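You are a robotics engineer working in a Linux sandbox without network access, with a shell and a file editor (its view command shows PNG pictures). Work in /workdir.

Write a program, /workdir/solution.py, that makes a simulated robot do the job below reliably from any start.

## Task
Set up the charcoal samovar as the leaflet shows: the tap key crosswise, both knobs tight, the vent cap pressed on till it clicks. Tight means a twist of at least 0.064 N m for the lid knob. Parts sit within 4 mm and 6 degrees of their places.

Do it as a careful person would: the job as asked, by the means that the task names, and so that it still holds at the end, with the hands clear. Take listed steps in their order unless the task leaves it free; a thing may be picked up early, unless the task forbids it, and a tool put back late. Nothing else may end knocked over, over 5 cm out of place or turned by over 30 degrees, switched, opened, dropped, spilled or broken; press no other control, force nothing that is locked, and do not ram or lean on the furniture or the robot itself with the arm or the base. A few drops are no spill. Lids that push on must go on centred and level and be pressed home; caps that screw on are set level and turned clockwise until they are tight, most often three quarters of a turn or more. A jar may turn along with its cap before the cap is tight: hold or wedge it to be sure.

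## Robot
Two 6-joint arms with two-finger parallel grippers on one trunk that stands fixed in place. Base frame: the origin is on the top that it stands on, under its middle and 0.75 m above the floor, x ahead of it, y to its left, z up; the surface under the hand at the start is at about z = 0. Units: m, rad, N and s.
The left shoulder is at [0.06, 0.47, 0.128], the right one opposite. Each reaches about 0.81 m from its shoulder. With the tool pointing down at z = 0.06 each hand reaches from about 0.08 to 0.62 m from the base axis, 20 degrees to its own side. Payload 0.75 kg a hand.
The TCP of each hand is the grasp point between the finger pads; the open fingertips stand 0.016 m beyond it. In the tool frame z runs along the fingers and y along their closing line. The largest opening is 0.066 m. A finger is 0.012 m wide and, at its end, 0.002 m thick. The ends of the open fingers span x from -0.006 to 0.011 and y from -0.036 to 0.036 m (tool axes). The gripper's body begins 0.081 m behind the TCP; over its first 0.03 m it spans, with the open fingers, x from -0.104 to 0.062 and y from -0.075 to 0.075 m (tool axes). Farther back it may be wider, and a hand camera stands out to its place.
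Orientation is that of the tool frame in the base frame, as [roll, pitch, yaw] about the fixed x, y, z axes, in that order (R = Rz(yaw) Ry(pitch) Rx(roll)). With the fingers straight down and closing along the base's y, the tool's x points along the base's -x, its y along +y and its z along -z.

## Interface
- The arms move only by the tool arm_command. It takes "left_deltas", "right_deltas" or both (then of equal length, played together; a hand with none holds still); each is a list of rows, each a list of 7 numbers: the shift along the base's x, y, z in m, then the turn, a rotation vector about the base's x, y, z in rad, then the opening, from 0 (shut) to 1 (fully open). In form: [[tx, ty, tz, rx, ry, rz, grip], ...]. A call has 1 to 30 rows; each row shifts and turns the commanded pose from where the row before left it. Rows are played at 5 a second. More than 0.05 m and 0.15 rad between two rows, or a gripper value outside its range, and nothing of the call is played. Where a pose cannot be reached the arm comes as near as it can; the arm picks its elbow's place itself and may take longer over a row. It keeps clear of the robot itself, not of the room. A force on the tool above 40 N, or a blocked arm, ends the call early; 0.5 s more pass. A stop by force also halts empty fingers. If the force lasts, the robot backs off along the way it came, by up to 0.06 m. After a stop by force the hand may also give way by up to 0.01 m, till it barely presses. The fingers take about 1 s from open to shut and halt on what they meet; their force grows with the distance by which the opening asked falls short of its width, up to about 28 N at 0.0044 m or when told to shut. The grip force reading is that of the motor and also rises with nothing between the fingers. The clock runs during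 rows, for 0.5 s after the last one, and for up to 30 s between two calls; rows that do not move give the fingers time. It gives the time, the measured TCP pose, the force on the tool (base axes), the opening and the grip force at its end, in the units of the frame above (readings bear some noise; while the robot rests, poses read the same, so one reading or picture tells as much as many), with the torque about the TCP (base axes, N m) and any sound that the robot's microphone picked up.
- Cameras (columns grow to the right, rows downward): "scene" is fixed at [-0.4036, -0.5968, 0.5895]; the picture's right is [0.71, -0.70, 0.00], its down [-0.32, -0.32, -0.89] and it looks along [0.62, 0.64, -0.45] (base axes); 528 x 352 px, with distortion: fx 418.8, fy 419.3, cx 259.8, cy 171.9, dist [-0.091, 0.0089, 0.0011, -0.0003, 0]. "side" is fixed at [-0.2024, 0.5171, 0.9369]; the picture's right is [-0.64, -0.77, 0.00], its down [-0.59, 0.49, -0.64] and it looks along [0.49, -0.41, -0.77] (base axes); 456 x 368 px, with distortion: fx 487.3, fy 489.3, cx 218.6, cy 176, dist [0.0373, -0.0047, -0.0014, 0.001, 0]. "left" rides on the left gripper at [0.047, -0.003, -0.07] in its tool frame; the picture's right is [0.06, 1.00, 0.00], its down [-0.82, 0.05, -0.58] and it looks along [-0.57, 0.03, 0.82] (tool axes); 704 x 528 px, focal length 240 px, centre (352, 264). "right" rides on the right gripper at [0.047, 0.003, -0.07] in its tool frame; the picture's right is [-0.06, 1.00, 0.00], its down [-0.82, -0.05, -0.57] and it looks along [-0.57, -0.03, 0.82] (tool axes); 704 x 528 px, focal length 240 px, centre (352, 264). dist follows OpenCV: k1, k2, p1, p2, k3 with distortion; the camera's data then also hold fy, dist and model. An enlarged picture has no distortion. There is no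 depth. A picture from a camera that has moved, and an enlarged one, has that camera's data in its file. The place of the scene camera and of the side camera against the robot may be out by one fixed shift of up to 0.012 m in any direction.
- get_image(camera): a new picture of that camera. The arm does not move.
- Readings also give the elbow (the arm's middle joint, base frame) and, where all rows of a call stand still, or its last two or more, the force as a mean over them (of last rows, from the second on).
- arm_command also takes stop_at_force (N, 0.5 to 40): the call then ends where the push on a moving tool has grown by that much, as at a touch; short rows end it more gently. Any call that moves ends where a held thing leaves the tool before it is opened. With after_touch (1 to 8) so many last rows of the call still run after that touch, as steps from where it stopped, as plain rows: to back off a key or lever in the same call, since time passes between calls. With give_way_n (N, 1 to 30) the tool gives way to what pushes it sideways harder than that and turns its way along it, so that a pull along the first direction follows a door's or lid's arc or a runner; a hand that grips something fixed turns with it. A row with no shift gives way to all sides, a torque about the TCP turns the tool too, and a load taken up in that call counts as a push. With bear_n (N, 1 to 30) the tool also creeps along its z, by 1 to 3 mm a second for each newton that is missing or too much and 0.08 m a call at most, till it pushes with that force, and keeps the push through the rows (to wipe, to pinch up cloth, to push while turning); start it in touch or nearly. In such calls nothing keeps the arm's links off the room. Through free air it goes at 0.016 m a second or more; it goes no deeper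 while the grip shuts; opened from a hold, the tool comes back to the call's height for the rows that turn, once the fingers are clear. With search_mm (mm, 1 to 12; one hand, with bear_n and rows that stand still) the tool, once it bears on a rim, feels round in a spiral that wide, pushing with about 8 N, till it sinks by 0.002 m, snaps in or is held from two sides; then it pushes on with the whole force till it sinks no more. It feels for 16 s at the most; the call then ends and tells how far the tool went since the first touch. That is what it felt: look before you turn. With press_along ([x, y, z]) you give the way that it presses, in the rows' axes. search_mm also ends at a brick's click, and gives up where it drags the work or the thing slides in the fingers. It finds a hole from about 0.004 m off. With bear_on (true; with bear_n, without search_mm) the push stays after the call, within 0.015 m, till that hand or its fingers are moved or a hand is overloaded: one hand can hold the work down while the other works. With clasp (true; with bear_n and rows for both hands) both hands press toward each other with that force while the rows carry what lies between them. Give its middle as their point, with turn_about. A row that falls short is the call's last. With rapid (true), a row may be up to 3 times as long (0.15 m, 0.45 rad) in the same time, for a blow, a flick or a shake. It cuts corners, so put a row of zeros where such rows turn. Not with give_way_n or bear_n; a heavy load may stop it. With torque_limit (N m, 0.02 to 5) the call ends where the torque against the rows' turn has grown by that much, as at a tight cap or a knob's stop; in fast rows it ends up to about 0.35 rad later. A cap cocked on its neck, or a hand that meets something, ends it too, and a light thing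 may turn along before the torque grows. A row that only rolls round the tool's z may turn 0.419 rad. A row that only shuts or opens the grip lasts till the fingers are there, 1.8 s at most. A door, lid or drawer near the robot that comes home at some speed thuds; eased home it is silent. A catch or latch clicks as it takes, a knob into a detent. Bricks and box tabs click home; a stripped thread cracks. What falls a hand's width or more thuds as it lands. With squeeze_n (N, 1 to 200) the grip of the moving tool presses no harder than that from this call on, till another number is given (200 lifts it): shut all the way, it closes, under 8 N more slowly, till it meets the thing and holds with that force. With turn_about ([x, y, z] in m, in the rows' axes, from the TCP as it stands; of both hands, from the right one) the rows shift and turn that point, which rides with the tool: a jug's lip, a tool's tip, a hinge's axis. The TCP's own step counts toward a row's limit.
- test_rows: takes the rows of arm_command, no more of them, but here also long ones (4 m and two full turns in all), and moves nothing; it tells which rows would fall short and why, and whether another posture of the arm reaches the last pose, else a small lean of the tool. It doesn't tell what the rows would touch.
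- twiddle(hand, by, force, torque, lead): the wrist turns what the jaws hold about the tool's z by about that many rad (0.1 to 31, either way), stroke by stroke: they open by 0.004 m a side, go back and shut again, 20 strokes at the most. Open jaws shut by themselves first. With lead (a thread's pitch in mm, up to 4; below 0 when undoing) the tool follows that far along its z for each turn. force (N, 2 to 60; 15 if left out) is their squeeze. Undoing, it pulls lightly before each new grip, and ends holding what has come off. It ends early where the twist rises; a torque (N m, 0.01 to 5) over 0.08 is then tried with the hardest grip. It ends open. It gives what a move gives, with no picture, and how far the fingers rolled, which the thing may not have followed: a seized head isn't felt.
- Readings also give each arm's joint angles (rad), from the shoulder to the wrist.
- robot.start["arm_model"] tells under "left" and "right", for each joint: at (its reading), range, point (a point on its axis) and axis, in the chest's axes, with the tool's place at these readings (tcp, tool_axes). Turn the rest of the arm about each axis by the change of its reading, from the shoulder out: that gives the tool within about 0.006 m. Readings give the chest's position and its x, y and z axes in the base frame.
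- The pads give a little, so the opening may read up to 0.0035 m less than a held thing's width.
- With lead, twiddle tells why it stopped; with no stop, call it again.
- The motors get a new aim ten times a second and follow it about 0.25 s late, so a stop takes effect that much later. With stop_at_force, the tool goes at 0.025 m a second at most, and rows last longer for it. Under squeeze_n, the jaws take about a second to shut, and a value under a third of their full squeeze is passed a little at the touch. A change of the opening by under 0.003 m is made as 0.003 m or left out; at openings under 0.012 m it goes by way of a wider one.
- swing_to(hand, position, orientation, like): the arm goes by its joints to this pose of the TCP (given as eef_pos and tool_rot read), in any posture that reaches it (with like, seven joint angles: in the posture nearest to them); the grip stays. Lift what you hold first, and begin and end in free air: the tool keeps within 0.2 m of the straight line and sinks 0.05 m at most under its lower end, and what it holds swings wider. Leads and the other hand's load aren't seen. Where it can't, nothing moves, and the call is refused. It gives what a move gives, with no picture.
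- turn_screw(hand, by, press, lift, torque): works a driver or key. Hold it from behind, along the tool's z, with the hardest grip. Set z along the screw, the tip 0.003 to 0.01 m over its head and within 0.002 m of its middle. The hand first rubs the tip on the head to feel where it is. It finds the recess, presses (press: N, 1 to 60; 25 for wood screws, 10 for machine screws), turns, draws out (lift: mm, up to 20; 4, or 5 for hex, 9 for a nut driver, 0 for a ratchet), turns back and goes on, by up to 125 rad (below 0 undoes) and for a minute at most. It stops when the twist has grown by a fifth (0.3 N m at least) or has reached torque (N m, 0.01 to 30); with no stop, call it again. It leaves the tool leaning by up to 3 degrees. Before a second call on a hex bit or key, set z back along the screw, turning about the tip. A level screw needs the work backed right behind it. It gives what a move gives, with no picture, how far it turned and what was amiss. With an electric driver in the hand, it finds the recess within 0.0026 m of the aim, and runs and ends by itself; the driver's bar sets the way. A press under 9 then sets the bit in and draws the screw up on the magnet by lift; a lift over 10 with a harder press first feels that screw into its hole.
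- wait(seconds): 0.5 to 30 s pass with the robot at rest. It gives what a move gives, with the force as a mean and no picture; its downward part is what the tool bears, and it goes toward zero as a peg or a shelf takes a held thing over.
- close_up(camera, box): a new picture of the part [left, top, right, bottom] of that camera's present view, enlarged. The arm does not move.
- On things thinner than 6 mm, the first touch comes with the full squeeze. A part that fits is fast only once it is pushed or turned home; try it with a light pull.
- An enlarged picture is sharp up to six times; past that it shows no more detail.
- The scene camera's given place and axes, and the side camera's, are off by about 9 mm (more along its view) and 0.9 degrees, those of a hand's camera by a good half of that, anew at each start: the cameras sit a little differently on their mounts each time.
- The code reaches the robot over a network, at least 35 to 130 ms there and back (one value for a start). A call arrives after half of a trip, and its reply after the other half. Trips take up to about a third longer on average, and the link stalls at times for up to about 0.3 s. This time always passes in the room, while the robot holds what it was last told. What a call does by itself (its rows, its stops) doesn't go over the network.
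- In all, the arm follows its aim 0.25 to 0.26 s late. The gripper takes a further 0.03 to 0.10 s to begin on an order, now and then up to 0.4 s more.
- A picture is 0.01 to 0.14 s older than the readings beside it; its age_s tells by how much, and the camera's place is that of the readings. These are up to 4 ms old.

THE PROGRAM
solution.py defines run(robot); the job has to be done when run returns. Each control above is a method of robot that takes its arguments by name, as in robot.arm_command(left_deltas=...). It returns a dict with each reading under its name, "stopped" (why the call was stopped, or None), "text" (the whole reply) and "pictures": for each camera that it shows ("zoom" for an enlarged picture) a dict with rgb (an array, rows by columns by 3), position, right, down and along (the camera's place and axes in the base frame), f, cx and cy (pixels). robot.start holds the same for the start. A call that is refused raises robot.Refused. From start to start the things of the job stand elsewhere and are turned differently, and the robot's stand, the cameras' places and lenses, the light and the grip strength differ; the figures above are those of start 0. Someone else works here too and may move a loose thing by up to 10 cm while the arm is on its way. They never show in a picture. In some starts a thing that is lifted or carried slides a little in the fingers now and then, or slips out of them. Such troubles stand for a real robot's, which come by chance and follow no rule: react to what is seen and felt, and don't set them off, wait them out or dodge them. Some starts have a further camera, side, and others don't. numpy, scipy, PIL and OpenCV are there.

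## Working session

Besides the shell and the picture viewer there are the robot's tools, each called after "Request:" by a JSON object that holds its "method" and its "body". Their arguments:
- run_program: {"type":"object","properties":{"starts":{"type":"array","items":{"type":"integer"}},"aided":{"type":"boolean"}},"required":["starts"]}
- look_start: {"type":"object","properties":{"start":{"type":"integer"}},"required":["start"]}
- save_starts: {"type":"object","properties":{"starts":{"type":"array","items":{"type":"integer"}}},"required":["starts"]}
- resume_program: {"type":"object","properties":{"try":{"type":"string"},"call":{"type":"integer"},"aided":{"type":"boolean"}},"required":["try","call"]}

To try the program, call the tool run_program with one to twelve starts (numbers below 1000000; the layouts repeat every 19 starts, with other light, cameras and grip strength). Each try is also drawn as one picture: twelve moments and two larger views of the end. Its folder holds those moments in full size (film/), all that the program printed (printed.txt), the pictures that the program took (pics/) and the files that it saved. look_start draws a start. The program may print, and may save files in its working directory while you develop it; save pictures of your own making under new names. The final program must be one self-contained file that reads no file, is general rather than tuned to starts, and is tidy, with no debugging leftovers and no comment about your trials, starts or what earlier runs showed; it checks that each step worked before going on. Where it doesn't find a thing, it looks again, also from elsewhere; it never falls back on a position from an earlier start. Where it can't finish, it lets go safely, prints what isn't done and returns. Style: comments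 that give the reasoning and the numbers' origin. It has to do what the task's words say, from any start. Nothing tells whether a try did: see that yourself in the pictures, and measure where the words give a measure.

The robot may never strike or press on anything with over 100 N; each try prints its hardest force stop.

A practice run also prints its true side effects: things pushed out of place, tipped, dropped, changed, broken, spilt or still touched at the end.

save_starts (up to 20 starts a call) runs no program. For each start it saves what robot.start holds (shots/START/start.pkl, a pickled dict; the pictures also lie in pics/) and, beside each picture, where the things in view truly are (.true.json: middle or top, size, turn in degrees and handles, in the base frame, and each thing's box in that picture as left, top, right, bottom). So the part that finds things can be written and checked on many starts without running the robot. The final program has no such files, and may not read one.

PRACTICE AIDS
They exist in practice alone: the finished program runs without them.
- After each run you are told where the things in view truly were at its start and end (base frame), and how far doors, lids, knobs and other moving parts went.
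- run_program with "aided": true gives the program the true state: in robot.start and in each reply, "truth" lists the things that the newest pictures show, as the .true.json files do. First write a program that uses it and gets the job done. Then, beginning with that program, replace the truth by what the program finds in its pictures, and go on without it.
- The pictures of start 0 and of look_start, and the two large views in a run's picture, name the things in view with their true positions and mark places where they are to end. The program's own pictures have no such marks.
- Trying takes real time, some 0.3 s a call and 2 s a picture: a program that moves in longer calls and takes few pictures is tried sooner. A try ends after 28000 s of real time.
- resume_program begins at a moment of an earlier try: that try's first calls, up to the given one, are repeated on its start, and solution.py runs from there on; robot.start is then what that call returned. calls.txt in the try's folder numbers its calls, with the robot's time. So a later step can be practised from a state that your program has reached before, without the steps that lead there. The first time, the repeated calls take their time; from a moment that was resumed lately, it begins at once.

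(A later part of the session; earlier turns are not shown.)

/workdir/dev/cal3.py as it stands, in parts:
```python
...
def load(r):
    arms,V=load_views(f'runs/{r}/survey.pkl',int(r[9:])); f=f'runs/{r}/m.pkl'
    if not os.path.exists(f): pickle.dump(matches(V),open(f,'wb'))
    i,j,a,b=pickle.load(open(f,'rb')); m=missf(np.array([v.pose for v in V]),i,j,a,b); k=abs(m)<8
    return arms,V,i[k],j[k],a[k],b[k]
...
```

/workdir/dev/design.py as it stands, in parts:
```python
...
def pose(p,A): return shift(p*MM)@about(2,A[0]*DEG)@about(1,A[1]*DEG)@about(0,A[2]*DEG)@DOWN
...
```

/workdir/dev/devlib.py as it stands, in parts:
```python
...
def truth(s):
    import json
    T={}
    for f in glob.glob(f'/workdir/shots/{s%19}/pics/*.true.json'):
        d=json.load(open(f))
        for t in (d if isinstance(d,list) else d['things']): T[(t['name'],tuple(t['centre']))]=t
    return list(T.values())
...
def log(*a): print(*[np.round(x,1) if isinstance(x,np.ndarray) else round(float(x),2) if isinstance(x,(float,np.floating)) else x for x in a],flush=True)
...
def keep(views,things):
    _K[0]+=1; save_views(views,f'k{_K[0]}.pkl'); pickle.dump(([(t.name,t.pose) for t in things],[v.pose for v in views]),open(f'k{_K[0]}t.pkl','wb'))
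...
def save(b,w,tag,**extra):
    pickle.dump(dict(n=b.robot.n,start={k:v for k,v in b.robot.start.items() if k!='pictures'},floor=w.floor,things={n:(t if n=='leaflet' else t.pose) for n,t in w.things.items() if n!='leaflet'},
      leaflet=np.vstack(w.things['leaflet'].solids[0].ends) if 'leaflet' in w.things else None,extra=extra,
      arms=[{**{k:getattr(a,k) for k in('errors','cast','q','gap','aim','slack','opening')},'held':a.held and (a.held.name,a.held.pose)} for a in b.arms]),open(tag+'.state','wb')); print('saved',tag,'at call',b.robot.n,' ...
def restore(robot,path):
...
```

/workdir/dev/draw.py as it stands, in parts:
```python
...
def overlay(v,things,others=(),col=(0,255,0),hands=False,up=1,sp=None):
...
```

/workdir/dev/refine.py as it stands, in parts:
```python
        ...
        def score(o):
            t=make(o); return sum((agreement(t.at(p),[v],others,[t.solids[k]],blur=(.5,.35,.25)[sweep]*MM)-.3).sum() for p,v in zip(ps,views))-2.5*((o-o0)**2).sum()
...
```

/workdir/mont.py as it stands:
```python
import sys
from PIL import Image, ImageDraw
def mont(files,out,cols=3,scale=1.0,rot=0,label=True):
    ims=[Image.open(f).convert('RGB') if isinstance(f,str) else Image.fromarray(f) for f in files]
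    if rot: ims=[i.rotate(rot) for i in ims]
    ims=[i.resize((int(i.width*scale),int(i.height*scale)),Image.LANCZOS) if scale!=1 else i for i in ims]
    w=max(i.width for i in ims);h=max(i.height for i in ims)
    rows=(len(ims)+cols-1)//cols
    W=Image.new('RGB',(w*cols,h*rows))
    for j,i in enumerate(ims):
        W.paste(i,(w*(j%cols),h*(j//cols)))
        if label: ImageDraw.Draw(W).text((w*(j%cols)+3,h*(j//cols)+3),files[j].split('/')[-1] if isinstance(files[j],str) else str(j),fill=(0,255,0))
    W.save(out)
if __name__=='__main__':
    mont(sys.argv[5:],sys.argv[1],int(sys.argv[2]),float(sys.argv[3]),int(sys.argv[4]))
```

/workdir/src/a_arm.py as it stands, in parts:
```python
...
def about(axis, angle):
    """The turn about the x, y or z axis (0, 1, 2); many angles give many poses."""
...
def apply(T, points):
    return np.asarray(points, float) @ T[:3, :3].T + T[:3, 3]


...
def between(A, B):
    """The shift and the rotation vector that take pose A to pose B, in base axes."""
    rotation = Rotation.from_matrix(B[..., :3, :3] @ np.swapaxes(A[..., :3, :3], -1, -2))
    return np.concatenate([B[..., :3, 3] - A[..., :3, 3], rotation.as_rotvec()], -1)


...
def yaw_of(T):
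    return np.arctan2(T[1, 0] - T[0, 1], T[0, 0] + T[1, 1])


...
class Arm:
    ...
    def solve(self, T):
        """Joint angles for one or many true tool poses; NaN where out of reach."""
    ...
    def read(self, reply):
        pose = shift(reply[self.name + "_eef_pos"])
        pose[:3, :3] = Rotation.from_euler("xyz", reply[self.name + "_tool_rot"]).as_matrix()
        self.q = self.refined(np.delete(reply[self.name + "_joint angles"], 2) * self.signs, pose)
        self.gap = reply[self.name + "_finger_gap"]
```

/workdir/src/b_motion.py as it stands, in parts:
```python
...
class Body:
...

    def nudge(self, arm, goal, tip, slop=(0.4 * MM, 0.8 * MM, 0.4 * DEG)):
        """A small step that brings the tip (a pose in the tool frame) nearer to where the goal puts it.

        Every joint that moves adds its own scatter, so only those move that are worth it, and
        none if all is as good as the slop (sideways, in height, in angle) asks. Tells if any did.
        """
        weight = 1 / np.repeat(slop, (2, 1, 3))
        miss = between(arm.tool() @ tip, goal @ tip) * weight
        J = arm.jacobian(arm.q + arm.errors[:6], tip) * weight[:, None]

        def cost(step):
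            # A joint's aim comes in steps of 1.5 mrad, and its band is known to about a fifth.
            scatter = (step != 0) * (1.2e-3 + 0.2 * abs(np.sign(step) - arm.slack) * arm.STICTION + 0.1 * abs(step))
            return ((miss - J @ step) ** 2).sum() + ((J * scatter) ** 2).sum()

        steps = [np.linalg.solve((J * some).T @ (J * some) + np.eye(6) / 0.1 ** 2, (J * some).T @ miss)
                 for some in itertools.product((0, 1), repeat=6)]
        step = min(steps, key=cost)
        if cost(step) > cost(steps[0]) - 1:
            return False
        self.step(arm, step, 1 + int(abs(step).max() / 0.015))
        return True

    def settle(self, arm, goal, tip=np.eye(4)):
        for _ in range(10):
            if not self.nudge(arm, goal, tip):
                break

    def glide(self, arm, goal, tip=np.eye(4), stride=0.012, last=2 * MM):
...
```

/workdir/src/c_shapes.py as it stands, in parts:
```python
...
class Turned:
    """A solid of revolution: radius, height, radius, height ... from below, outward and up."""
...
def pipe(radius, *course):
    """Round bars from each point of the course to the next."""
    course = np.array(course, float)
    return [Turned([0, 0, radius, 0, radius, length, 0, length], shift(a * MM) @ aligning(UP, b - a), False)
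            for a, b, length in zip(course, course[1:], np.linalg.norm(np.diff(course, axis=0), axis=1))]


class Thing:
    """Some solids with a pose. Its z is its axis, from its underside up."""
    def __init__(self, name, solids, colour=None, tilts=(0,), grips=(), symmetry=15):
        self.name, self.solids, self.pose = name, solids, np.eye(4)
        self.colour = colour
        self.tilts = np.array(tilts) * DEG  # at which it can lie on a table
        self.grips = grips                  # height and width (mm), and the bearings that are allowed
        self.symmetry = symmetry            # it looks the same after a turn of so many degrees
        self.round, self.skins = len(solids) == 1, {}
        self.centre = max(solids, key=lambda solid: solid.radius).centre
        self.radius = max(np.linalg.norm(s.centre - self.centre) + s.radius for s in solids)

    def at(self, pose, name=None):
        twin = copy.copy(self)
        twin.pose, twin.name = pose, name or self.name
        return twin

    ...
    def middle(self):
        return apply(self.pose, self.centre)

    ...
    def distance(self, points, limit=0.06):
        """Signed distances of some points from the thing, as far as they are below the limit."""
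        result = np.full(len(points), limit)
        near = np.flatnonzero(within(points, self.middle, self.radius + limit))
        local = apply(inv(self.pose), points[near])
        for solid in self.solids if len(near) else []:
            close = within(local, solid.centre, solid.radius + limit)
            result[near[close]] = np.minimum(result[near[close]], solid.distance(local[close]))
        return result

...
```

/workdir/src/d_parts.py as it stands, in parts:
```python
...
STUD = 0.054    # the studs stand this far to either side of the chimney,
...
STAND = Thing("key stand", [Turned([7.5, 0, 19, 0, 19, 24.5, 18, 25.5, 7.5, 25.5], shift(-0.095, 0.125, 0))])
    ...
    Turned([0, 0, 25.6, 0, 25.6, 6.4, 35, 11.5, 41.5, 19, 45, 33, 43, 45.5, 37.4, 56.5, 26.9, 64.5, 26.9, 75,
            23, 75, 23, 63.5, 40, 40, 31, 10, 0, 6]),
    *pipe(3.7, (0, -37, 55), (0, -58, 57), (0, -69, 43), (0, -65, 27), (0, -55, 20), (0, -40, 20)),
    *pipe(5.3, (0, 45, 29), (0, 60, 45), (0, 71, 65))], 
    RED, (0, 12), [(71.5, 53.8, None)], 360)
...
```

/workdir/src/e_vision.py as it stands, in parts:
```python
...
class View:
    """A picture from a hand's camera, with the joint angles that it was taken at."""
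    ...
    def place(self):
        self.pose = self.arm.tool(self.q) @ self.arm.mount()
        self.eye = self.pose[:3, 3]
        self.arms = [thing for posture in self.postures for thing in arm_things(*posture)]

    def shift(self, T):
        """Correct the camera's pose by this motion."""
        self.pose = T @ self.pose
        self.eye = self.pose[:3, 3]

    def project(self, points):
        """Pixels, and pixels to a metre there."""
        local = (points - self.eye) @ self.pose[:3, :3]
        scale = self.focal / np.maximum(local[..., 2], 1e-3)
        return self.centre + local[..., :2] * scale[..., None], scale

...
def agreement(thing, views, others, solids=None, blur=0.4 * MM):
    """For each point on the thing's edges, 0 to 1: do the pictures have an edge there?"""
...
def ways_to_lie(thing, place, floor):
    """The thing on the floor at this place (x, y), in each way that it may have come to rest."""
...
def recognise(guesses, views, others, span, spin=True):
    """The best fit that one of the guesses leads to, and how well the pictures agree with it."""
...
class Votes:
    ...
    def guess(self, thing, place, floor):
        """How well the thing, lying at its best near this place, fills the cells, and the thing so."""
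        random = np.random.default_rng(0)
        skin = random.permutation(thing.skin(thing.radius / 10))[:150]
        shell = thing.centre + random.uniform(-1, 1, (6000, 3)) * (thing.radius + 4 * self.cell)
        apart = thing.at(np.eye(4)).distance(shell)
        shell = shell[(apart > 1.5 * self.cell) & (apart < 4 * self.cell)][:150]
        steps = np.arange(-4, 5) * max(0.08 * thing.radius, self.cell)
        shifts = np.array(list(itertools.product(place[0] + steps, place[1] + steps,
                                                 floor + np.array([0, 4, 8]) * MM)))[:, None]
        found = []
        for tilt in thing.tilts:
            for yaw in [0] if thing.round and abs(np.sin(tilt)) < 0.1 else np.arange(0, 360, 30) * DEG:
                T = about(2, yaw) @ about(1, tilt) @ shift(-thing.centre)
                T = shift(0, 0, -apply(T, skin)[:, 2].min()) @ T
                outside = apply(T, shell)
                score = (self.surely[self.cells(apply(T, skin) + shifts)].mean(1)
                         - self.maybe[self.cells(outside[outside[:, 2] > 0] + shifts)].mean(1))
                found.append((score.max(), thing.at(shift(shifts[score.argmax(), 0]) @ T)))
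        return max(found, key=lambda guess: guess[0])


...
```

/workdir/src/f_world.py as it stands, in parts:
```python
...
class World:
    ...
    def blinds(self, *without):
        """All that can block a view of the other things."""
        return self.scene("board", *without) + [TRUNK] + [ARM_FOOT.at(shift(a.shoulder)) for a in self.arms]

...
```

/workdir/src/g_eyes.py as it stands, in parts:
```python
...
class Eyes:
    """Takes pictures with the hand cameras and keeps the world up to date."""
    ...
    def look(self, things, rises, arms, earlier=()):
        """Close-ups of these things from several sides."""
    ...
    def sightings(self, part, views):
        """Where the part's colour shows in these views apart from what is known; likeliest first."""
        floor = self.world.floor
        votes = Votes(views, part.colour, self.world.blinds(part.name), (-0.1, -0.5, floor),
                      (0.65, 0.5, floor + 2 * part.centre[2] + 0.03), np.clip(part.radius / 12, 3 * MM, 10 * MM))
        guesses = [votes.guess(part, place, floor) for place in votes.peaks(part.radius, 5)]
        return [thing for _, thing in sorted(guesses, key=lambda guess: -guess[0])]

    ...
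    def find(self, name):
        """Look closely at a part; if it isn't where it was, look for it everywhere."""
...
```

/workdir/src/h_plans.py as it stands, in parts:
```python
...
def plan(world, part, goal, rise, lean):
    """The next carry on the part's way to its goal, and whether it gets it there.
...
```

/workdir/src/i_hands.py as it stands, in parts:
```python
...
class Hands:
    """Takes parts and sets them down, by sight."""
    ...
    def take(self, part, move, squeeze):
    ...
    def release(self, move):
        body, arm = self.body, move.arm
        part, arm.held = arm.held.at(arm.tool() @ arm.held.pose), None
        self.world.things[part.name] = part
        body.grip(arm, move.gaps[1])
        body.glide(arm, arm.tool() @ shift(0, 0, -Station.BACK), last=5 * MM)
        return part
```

View /workdir/v/a.png

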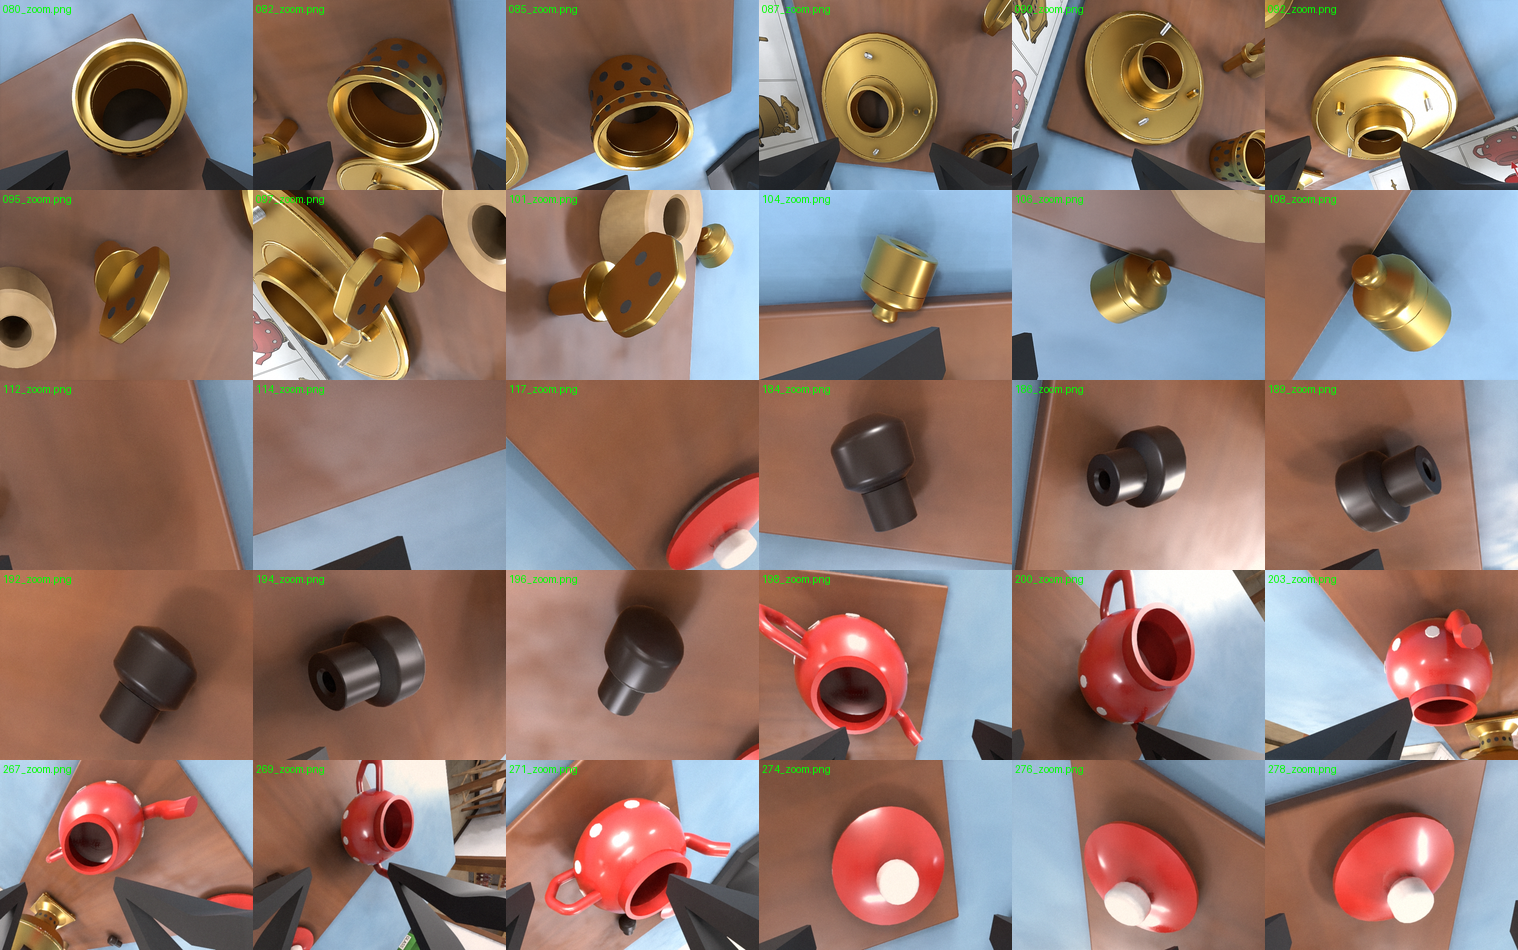

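View /workdir/v/b.png

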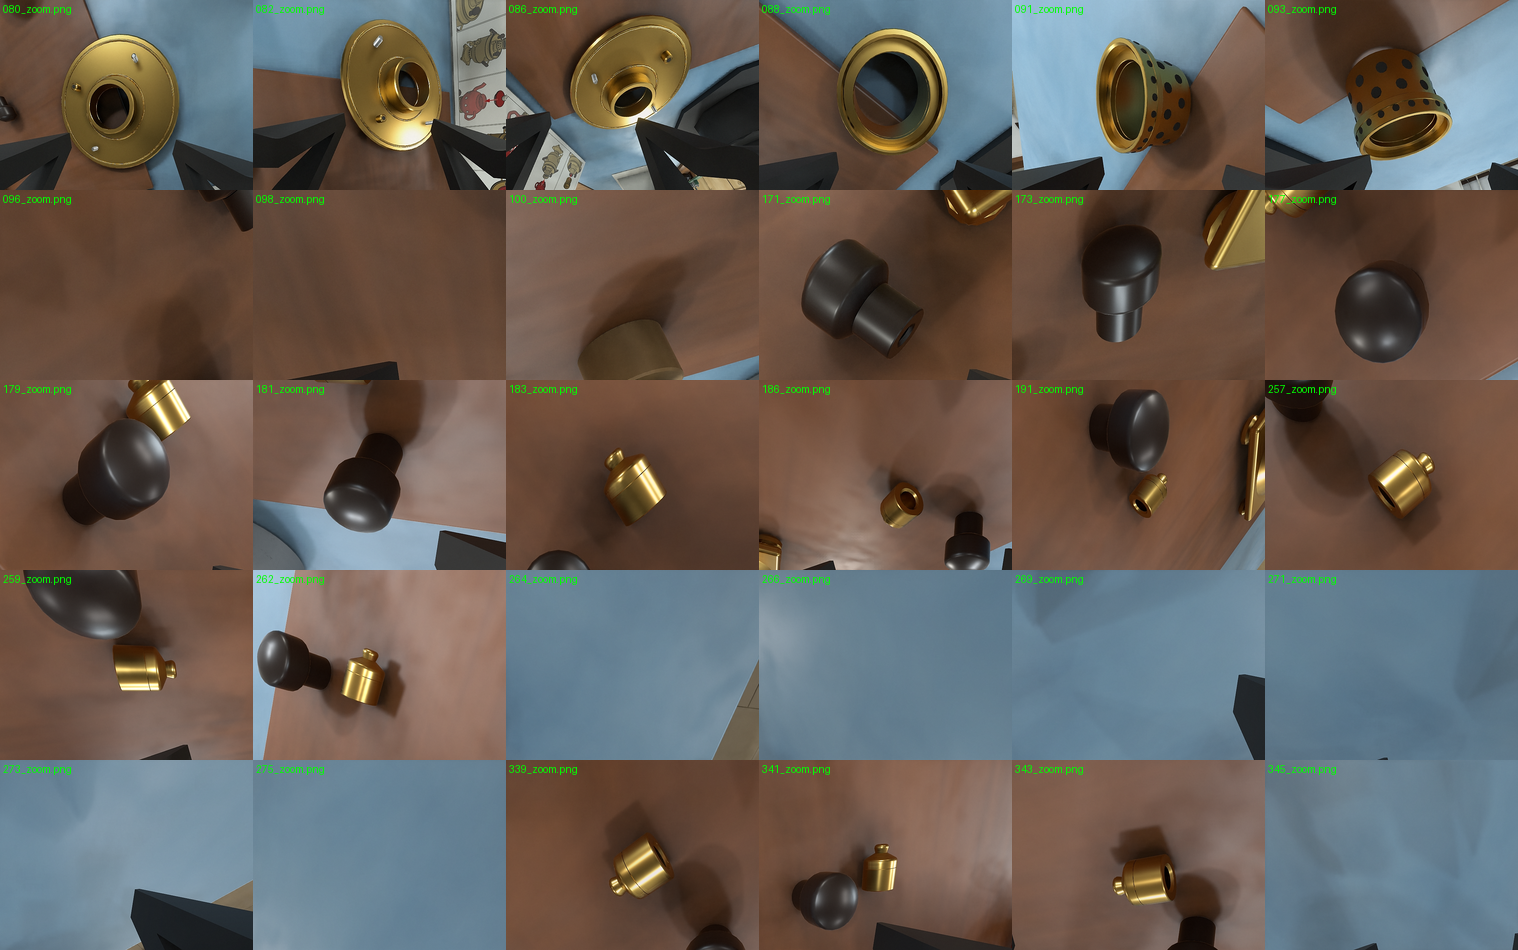

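```bash
cd /workdir; cat > /tmp/t.py <<'E'
import sys; sys.path.insert(0,'/workdir/dev')
from devlib import *
for s in range(19):
    T=truth(s); c=[t for t in T if t['name']=='charcoal samovar'][0]['centre']; ax=np.array([c[0]+.041,c[1],0])
    o=[]
    for n in ('tap key','lid knob','steam vent cap','samovar crown','ring lid','small teapot','small teapot lid'):
        for t in T:
            if t['name']==n: o.append('%s(%d,%d,%d|%d)'%(n[-3:],*((np.array(t['centre'])-ax)*1e3),t['tilt']))
    print(s,(ax[:2]*1e3).round(),*o)
print(set(t['name'] for s in range(19) for t in truth(s)))
E
python3 /tmp/t.py
```

```text
0 [310. -25.] key(-84,150,39|0) nob(-87,-198,21|93) nob(-165,-186,21|93) cap(-192,132,10|81) own(-111,275,28|0) lid(25,222,23|0) pot(48,-230,46|0) lid(-141,-272,24|0)
1 [260.  25.] key(-130,125,41|0) nob(-64,146,21|93) nob(-145,-155,24|0) cap(-107,-149,17|90) own(-198,242,25|13) lid(2,301,23|0) pot(83,-247,46|0) lid(-91,-304,24|0)
2 [310.  75.] key(-130,125,41|0) nob(-310,-220,13|93) nob(-145,-155,24|0) cap(-70,-188,17|90) own(-120,267,28|0) lid(33,263,23|0) pot(73,-261,46|0) lid(-163,-320,21|18)
3 [310. -25.] key(-259,175,10|103) nob(-176,-219,20|93) nob(-108,-167,21|93) cap(-84,-125,19|0) own(-156,319,26|15) lid(25,222,23|0) pot(59,-296,46|0) lid(-96,-256,24|0)
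4 [360. -25.] key(-125,200,39|0) nob(-145,-95,24|0) nob(-145,-155,24|0) cap(-178,-215,17|90) own(-139,295,28|0) lid(9,309,23|0) pot(-19,-183,46|0) lid(-135,-322,21|16)
5 [360. -25.] key(-129,125,41|0) nob(-267,-164,13|93) nob(-160,-163,20|93) cap(-79,-155,16|88) own(-112,278,28|0) lid(25,222,23|0) pot(99,-284,46|0) lid(-88,-227,24|0)
6 [310.  25.] key(-130,125,41|0) nob(-75,-157,20|93) nob(-178,-155,20|93) cap(-172,161,16|88) own(-121,272,28|0) lid(25,222,23|0) pot(27,-305,46|0) lid(-142,-221,24|0)
7 [310.  25.] key(-87,150,39|0) nob(-145,-95,24|0) nob(-257,-176,13|93) cap(-84,-125,19|0) own(-148,293,28|0) lid(33,245,23|0) pot(-1,-260,46|0) lid(-138,-250,24|0)
8 [310. -25.] key(-231,-181,10|103) nob(-181,-145,20|93) nob(-65,-178,21|93) cap(-180,-110,16|88) own(-132,304,28|0) lid(40,279,23|0) pot(85,-261,46|0) lid(-67,-273,24|0)
9 [310.  25.] key(-113,159,39|0) nob(-183,140,20|93) nob(-216,-131,13|93) cap(-198,-40,11|0) own(-198,274,25|13) lid(33,304,23|0) pot(54,-216,46|0) lid(-181,-274,24|0)
10 [360.  75.] key(-91,159,39|0) nob(-190,-99,15|105) nob(-159,-186,21|93) cap(-110,-202,17|90) own(-173,310,25|13) lid(25,221,23|0) pot(99,-213,46|0) lid(-72,-260,24|0)
11 [360.  25.] key(-121,164,39|0) nob(-88,-159,21|93) nob(-294,-192,13|93) cap(-138,-137,17|90) own(-145,321,25|14) lid(25,222,23|0) pot(94,-261,46|0) lid(-174,-306,24|0)
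12 [360.  25.] key(-112,193,18|103) nob(-75,-203,20|93) nob(-258,23,13|93) cap(-166,144,16|88) own(-164,319,25|13) lid(46,258,23|0) pot(137,-213,42|12) lid(-115,-273,24|0)
13 [360.  25.] key(-119,174,39|0) nob(-183,123,21|93) nob(-65,-180,21|93) cap(-110,-176,17|90) own(-182,242,28|0) lid(-13,315,22|7) pot(41,-273,46|0) lid(-125,-298,24|0)
14 [360.  75.] key(-170,160,39|0) nob(-151,-144,21|93) nob(-190,13,14|103) cap(-106,-189,17|90) own(-111,252,28|0) lid(25,221,23|0) pot(10,-269,46|0) lid(-103,-318,22|20)
15 [310.  25.] key(-130,151,41|1) nob(-256,-55,12|75) nob(-109,-154,21|93) cap(-74,-136,17|90) own(-183,232,28|0) lid(-14,291,23|0) pot(75,-215,46|0) lid(-101,-251,24|0)
16 [310. -25.] key(-130,125,41|0) nob(-145,-95,24|0) nob(-216,73,13|93) cap(-93,-168,16|88) own(-183,295,25|14) lid(20,284,23|0) pot(6,-290,46|0) lid(-160,-242,24|0)
17 [360.  75.] key(-97,149,39|0) nob(-80,-139,21|93) nob(-66,-189,21|93) cap(-201,-34,11|0) own(-141,251,28|0) lid(32,312,22|7) pot(-38,-284,46|0) lid(-174,-270,24|0)
18 [310. -25.] key(-82,180,39|0) nob(-96,-168,21|93) nob(-186,-58,20|93) cap(-157,-173,16|88) own(-137,272,28|0) lid(26,291,23|0) pot(110,-261,46|0) lid(-173,-307,24|0)
{'ring lid', 'lid knob', 'tea board', 'charcoal samovar', 'charcoal samovar leaflet', 'small teapot lid', 'samovar crown', 'steam vent cap', 'tap key', 'small teapot'}
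```

View /workdir/runs/016_start1/film.png

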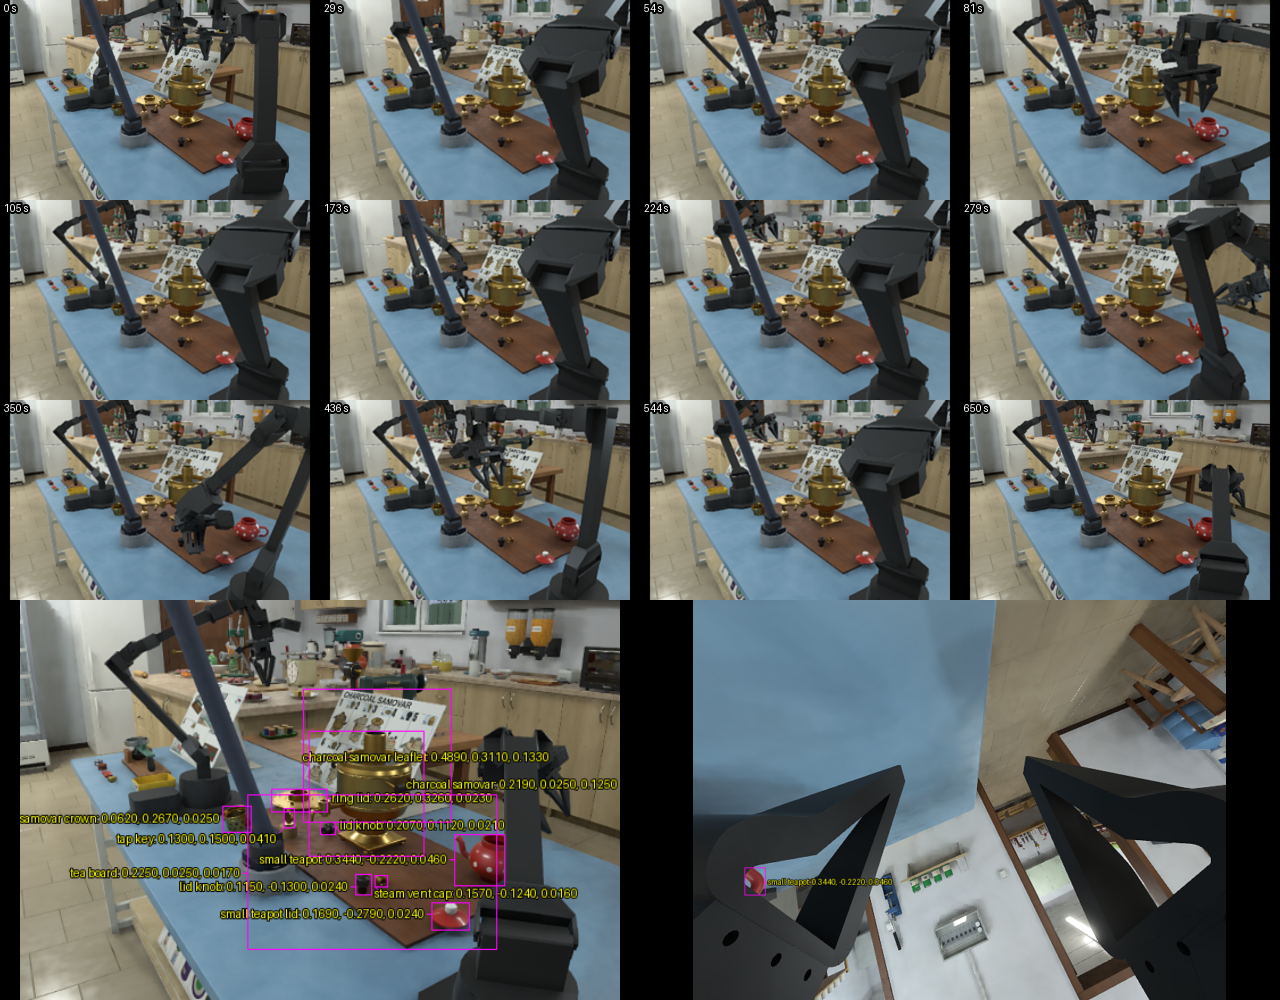

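```bash
cd /workdir; cat runs/016_start0/pics/198_zoom.json | head -c 900; echo; cat >> dev/devlib.py <<'E'
def pic_views(run,nums,arms,gap=.066):
    """views rebuilt from a run's pictures (other arm taken as parked)"""
    import json
    from PIL import Image
    out=[]
    for n in nums:
        f=glob.glob(f'{run}/pics/{n:03d}_*.png')[0]; d=json.load(open(f[:-3]+'json')); d=d.get('camera',d) if isinstance(d.get('camera'),dict) else d
        p=dict(d,rgb=np.array(Image.open(f).convert('RGB'))); C=np.eye(4); C[:3]=np.transpose([p[k] for k in("right","down","along","position")])
        name=[x for x in('left','right') if x in os.path.basename(f) or x==d.get('of') or x==d.get('camera') or x in str(d.get('name',''))]
        best=None
        for a in arms:
            if name and a.name not in name: continue
            z=copy.copy(a); z.errors=np.zeros(17); z.low=z.low-.19; z.high=z.high+.06; q=z.solve(C@inv(Arm.CAMERA[a.name]))
            if np.isfinite(q).all() and (best is None or np.linalg.norm(a.shoulder-C[:3,3])<np.linalg.norm(best[0].shoulder-C[:3,3])): best=(a,q)
        a,q=best; o=arms[a is arms[0]]; a.q=q; a.gap=gap; o.q=Eyes.REST*o.mirror; out.append(View(a,o,p))
    return out
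def pic_numbers(run,kind): return sorted(int(os.path.basename(f)[:3]) for k in kind for f in glob.glob(f'{run}/pics/*_{k}.png') if not os.path.basename(f).startswith('000'))
E
cat > /tmp/t.py <<'E'
import sys; sys.path.insert(0,'/workdir/dev')
from draw import *
b,w,_=restore(None,'runs/016_start0/stock.state'); R='runs/016_start0'
P=w.things['teapot']; print(P.pose[:3,3],yaw_of(P.pose)/DEG,[t for t in truth(0) if t['name']=='small teapot'][0]['yaw'])
ims=[]
for nums in((198,200,203),(267,269,271)):
    V=pic_views(R,nums,b.arms); o=w.blinds('teapot')
    t,m=recognise([P,*ways_to_lie(P,P.middle[:2],w.floor+.005)],V,o,(.028,.028,.007)); print(t.pose[:3,3]*1e3,yaw_of(t.pose)/DEG,m,[agreement(t,[v],o).mean() for v in V])
    ims+=[overlay(v,[t],o,hands=True) for v in V]
mont(ims,'v/a.png',3,.75)
b,w,_=restore(None,'runs/016_start0/key.state'); print(b.arms[0].q)
b,w,_=restore(None,'runs/016_start0/keydone.state'); print(b.arms[0].q,w.things['tap key'].pose)
E
OMP_NUM_THREADS=1 python3 /tmp/t.py
```

```text
{"position": [0.4171, -0.2644, 0.207], "right": [0.1293, -0.9817, 0.1395], "down": [-0.7496, -0.0046, 0.6619], "along": [-0.6492, -0.1902, -0.7365], "f": 514.9, "cx": 394.1, "cy": 516.6, "age_s": 0.09}
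[ 0.36 -0.26  0.01] 154.4662764443731 51.0
[ 356.47 -256.72    8.04] 140.0302192795375 0.45148337273556566 [np.float64(0.42839447154549615), np.float64(0.6173408512626709), np.float64(0.27006681328863036)]
[ 355.63 -259.93    8.75] 154.37132742888576 0.5581126530735273 [np.float64(0.6617427199099466), np.float64(0.4766695912912973), np.float64(0.5188361172197686)]
[-1.18  0.08  1.95  0.11  0.98  2.33]
[-1.59  0.18  1.71  0.8   1.   -2.18] [[-1.   -0.01  0.01  0.19]
 [ 0.01 -1.   -0.03 -0.03]
 [ 0.01 -0.03  1.    0.1 ]
 [ 0.    0.    0.    1.  ]]
```

View /workdir/v/a.png

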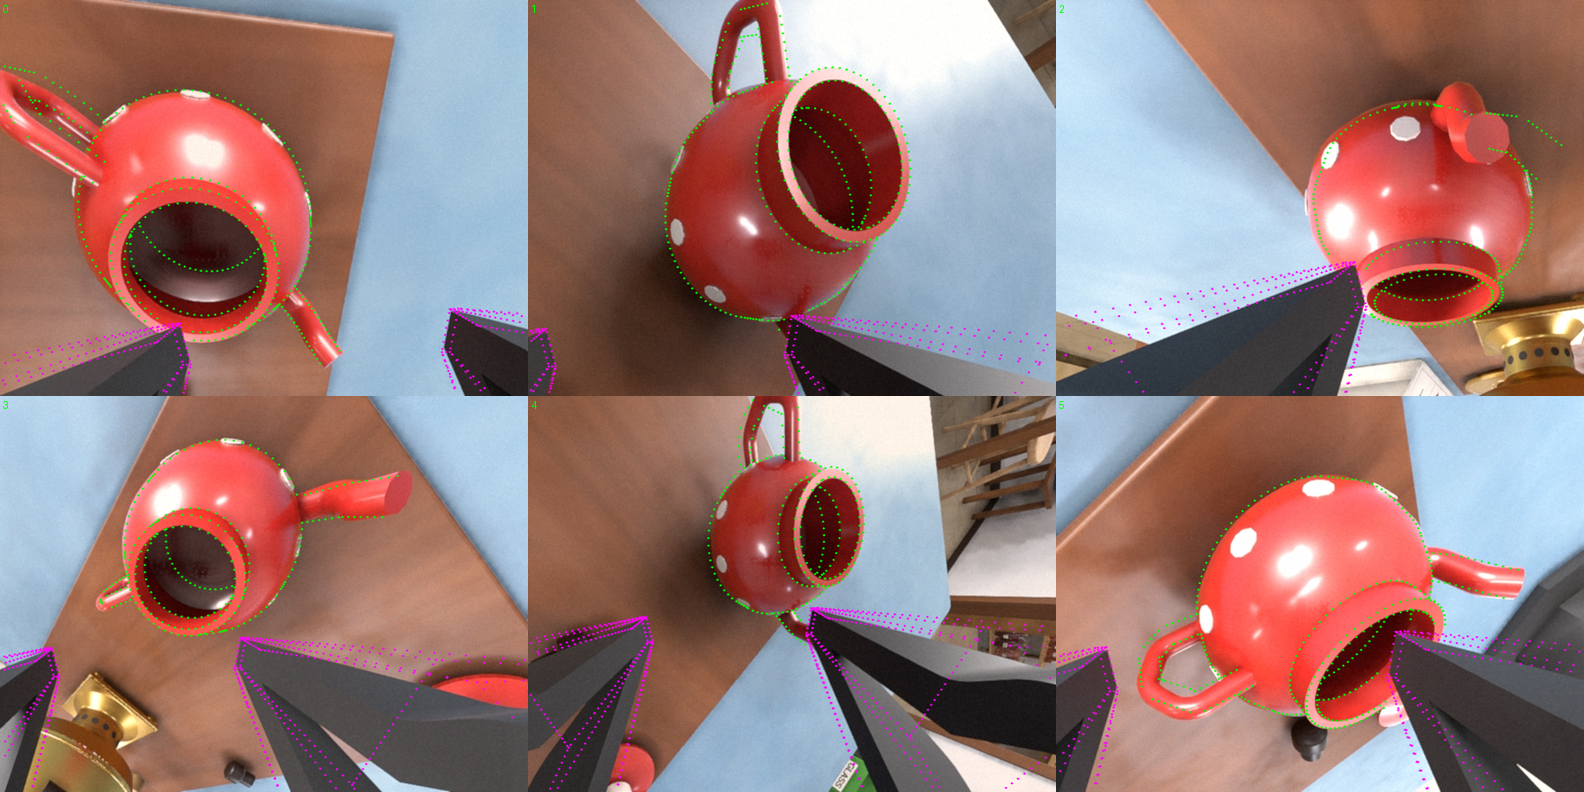

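```bash
cd /workdir; cat >> dev/draw.py <<'E'
def plane(v,pose,a,bb,ra,rb,res=.2,grid=10):
    u=np.arange(ra[0],ra[1],res); w=np.arange(rb[1],rb[0],-res)
    P=apply(pose,(u[None,:,None]*np.array(a)+w[:,None,None]*np.array(bb))*MM); im=cv2.remap(v.rgb,v.project(P)[0].astype(np.float32),None,cv2.INTER_CUBIC); ov=im.copy()
    for g in np.arange(np.ceil(ra[0]/grid),ra[1]/grid)*grid:
        k=int(round((g-ra[0])/res)); cv2.line(ov,(k,0),(k,len(w)),(0,255,255),1); cv2.putText(im,'%d'%g,(k+1,10),0,.35,(0,255,0))
    for g in np.arange(np.ceil(rb[0]/grid),rb[1]/grid)*grid:
        k=int(round((rb[1]-g)/res)); cv2.line(ov,(0,k),(len(u),k),(0,255,255),1); cv2.putText(im,'%d'%g,(1,k-1),0,.35,(0,255,0))
    return cv2.addWeighted(im,.75,ov,.25,0)
E
cat > /tmp/t.py <<'E'
import sys; sys.path.insert(0,'/workdir/dev')
from draw import *
from scipy.optimize import minimize
b,w,_=restore(None,'runs/016_start0/stock.state'); R='runs/016_start0'
P=w.things['teapot']; V=pic_views(R,(267,269,271),b.arms); V2=pic_views(R,(198,200),b.arms); o=w.blinds('teapot')
P2=fit(P.at(shift(0.0007,.003,0)@P.pose@about(2,-14*DEG)),V2,o); print(yaw_of(P2.pose)/DEG,P2.pose[:3,3]*1e3)
mont([plane(v,p.pose,(0,1,0),(0,0,1),(-90,95),(0,85),.25) for v,p in((V[2],P),(V[0],P),(V2[0],P2),(V2[1],P2))],'v/a.png',2,1)
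E
OMP_NUM_THREADS=1 python3 /tmp/t.py
```

```text
141.34402730326266 [ 355.25 -255.7     8.46]
```

View /workdir/v/a.png

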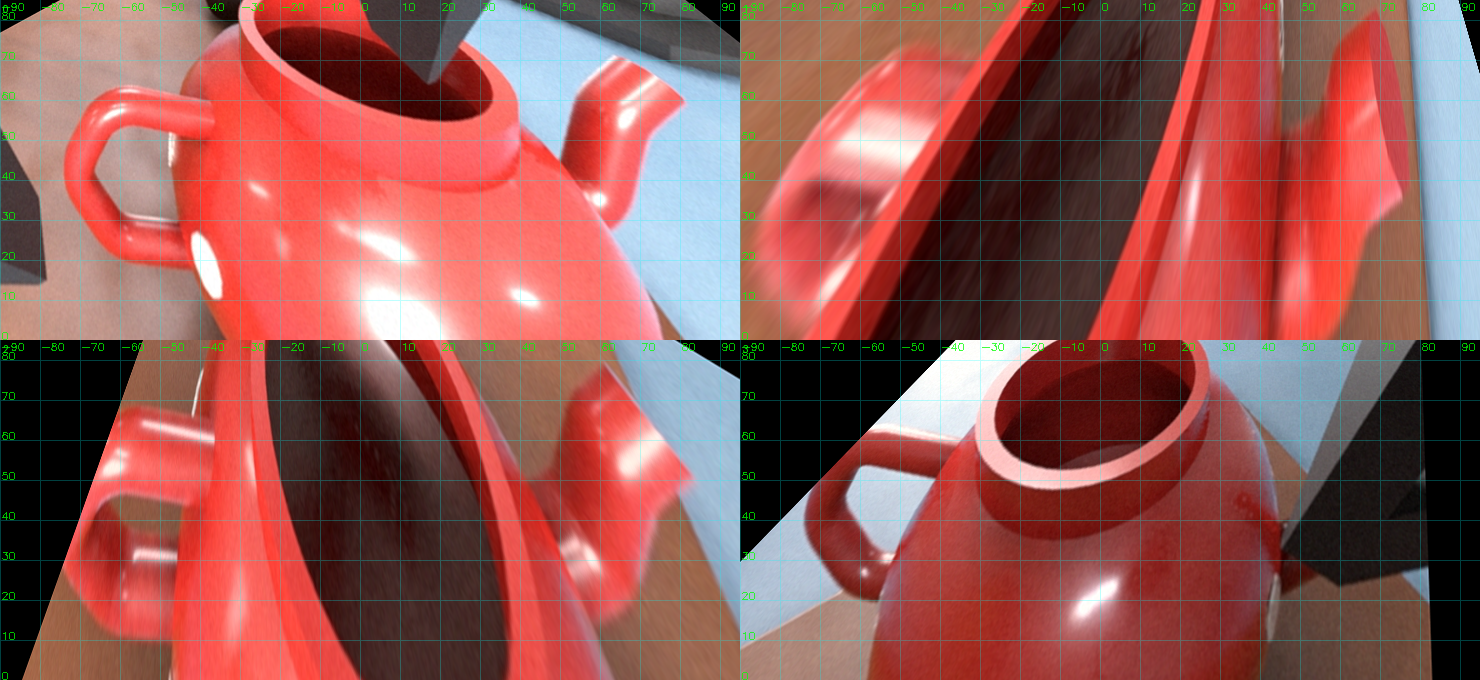

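```bash
cd /workdir; cat > /tmp/t.py <<'E'
import sys; sys.path.insert(0,'/workdir/dev')
from draw import *
from scipy.optimize import minimize
b,w,_=restore(None,'runs/016_start0/stock.state'); R='runs/016_start0'
P=w.things['teapot']; V=pic_views(R,(267,269,271),b.arms); V2=pic_views(R,(198,200),b.arms); o=[]
P2=fit(P.at(shift(0.0007,.003,0)@P.pose@about(2,-14*DEG)),V2,o)
body=Turned([0, 0, 25.6, 0, 25.6, 6.4, 35, 11.5, 41.5, 19, 45, 33, 43, 45.5, 37.4, 56.5, 26.9, 64.5, 26.9, 75,23, 75, 23, 63.5, 0,63.5])
def mk(x):
    h=pipe(x[0],*[(0,*p) for p in x[1:11].reshape(-1,2)]); s=pipe(x[11],*[(0,*p) for p in x[12:].reshape(-1,2)]); return Thing('teapot',[body,*h,*s]),h,s
x=np.array([3.8,-37,55,-61,59,-70,43,-59,25,-42,23, 5.5,42,28,57,34,62,53,72,65.])
def sc(x,which,blur):
    T,h,s=mk(x); return sum((agreement(T.at(p.pose),vs,o,[h,s][which],blur)).mean() for p,vs in((P,V),(P2,V2)))
for blur,st in((1.2e-3,1.5),(.7e-3,.8),(.5e-3,.4)):
  for which,idx in((0,range(0,11)),(1,range(11,20))):
    best=sc(x,which,blur)
    for rep in range(2):
      for i in idx:
        for d in(1,-1):
            y=x.copy(); y[i]+=d*st*(.3 if i in(0,11) else 1); s=sc(y,which,blur)
            if s>best: best,x=s,y; break
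    print(which,best/2,x,flush=True)
T=mk(x)[0]; ims=[]
for p,vs in((P,V),(P2,V2)):
    t=fit(T.at(p.pose),vs,o); print(agreement(t,vs,o).mean(),yaw_of(t.pose)/DEG); ims+=[overlay(v,[t]) for v in vs]
mont(ims,'v/a.png',3,.7)
E
time OMP_NUM_THREADS=1 python3 /tmp/t.py
```

```text
0 0.8417589171819807 [  3.35 -34.    53.5  -61.    59.   -71.5   41.5  -59.    25.   -40.5   23.     5.5   42.    28.    57.    34.    62.    53.    72.    65.  ]
1 0.8558091673852599 [  3.35 -34.    53.5  -61.    59.   -71.5   41.5  -59.    25.   -40.5   23.     5.5   40.5   29.5   55.5   34.    62.    54.5   70.5   66.5 ]
0 0.7298837896914183 [  3.35 -34.8   53.5  -61.    59.   -70.7   43.1  -59.    24.2  -40.5   23.     5.5   40.5   29.5   55.5   34.    62.    54.5   70.5   66.5 ]
1 0.7804759046992453 [  3.35 -34.8   53.5  -61.    59.   -70.7   43.1  -59.    24.2  -40.5   23.     5.5   39.7   28.7   56.3   35.6   62.    54.5   71.3   65.7 ]
0 0.6322594724570524 [  3.23 -34.4   53.5  -60.6   59.   -70.7   43.1  -59.    24.2  -40.9   23.     5.5   39.7   28.7   56.3   35.6   62.    54.5   71.3   65.7 ]
1 0.6994517161803755 [  3.23 -34.4   53.5  -60.6   59.   -70.7   43.1  -59.    24.2  -40.9   23.     5.5   39.7   28.7   56.3   35.2   62.    54.5   71.3   65.7 ]
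0.6258312541184768 154.73506271720169
0.6693467756829947 141.03815791966903
real	0m7.334s
user	0m7.508s
sys	0m0.711s
```

View /workdir/v/a.png

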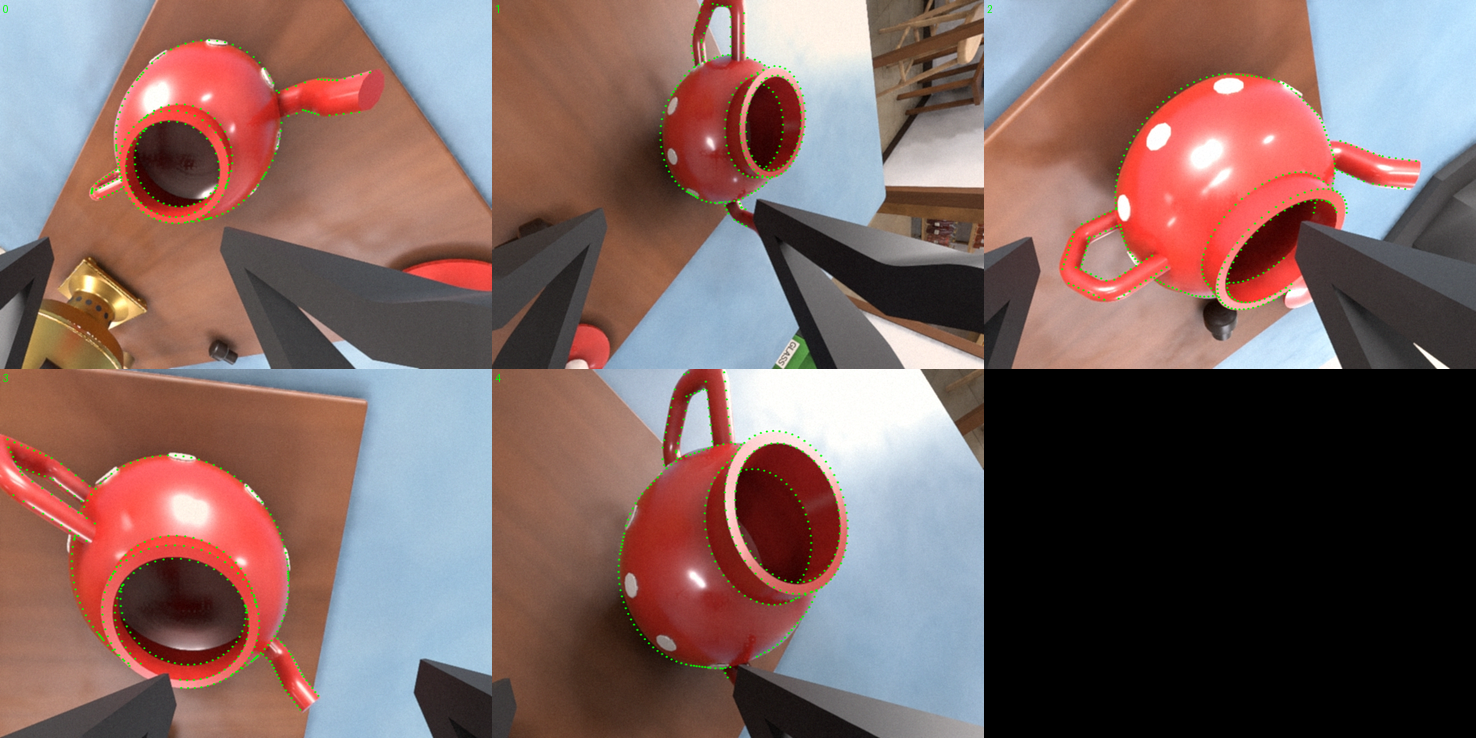

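```bash
cd /workdir; python3 - <<'E'
import re
def sub(f,a,b):
    s=open(f).read(); assert s.count(a)==1,(f,a,s.count(a)); open(f,'w').write(s.replace(a,b))
sub('src/d_parts.py','''            23, 75, 23, 63.5, 40, 40, 31, 10, 0, 6]),
    *pipe(3.7, (0, -37, 55), (0, -58, 57), (0, -69, 43), (0, -65, 27), (0, -55, 20), (0, -40, 20)),
    *pipe(5.3, (0, 45, 29), (0, 60, 45), (0, 71, 65))], ''','''            23, 75, 23, 60, 0, 60]),
    *pipe(3.4, (0, -34.5, 53.5), (0, -60.6, 59), (0, -70.7, 43), (0, -59, 24.2), (0, -41, 23)),
    *pipe(5.5, (0, 40, 28.7), (0, 56.3, 35.2), (0, 62, 54.5), (0, 71.3, 65.7))],''')
sub('src/c_shapes.py','''        self.round, self.skins = len(solids) == 1, {}
''','''        self.round, self.skins = len(solids) == 1, {}
        self.rough = False                  # only its place is known, not how it lies
''')
sub('src/c_shapes.py','''    def at(self, pose, name=None):
        twin = copy.copy(self)
        twin.pose, twin.name = pose, name or self.name
''','''    def at(self, pose, name=None, rough=False):
        twin = copy.copy(self)
        twin.pose, twin.name, twin.rough = pose, name or self.name, rough
''')
sub('src/c_shapes.py','''        result = np.full(len(points), limit)
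''','''        if self.rough:
            return np.minimum(np.linalg.norm(points - self.middle, axis=1) - self.radius, limit)
        result = np.full(len(points), limit)
''')
sub('src/e_vision.py',"thing.at(shift(shifts[score.argmax(), 0]) @ T)))","thing.at(shift(shifts[score.argmax(), 0]) @ T, rough=True)))")
sub('src/g_eyes.py',"self.world.blinds(part.name), (-0.1, -0.5, floor),","self.world.blinds(part.name, STAND.name), (-0.1, -0.5, floor),")
sub('src/b_motion.py','''        for _ in range(10):
            if not self.nudge(arm, goal, tip):
                break
''','''        """Come to rest at the goal: first in angle, since turning upsets the place, then in place."""
        for slop in ((3 * MM, 3 * MM, 0.4 * DEG), (0.4 * MM, 0.8 * MM, 0.4 * DEG)):
            for _ in range(7):
                if not self.nudge(arm, goal, tip, slop):
                    break
''')
sub('src/b_motion.py',"slop=(0.4 * MM, 0.8 * MM, 0.4 * DEG)):","slop):")
E
cat > solution.py <<'E'
import sys; sys.path.insert(0,'/workdir/dev')
from devlib import *
def run(robot):
    b,w,_=restore(robot,'/workdir/runs/016_start0/keydone.state'); e=Eyes(b,w); h=Hands(b,w,e)
    def do(name,base,seat,rise,depth,sq,lean=np.pi):
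        part=e.find(name); S=w.things[base]
        m,final=plan(w,part,S.pose@seat,rise,lean); log(name,m.arm.name,final,m.cost,'lean',np.arccos(-m.grasp[2,2])/DEG)
        h.take(part,m,sq); save(b,w,name[-4:].strip()+'held',move=(m.arm.name,m.grasp,m.goal,m.gaps,m.rises))
        h.put(m,S,depth); save(b,w,name[-4:].strip()+'put'); h.release(m)
        t=w.things[name]; V=e.look([t],(40,30),[m.arm]); o=w.blinds(name); t,merit=recognise([t],V,o,(.004,)*3,spin=False); keep(V,[t]); w.things[name]=t
        log('result',between(w.things[base].pose@seat,t.pose)*1e3,merit)
    do('ring lid','samovar',shift(0,0,.179),.058,.047,28,60*DEG); save(b,w,'liddone')
    do('first knob','ring lid',shift(0,-STUD,.011),.022,.0106,20); save(b,w,'knob1set')
E
```

```text
(no output)
```

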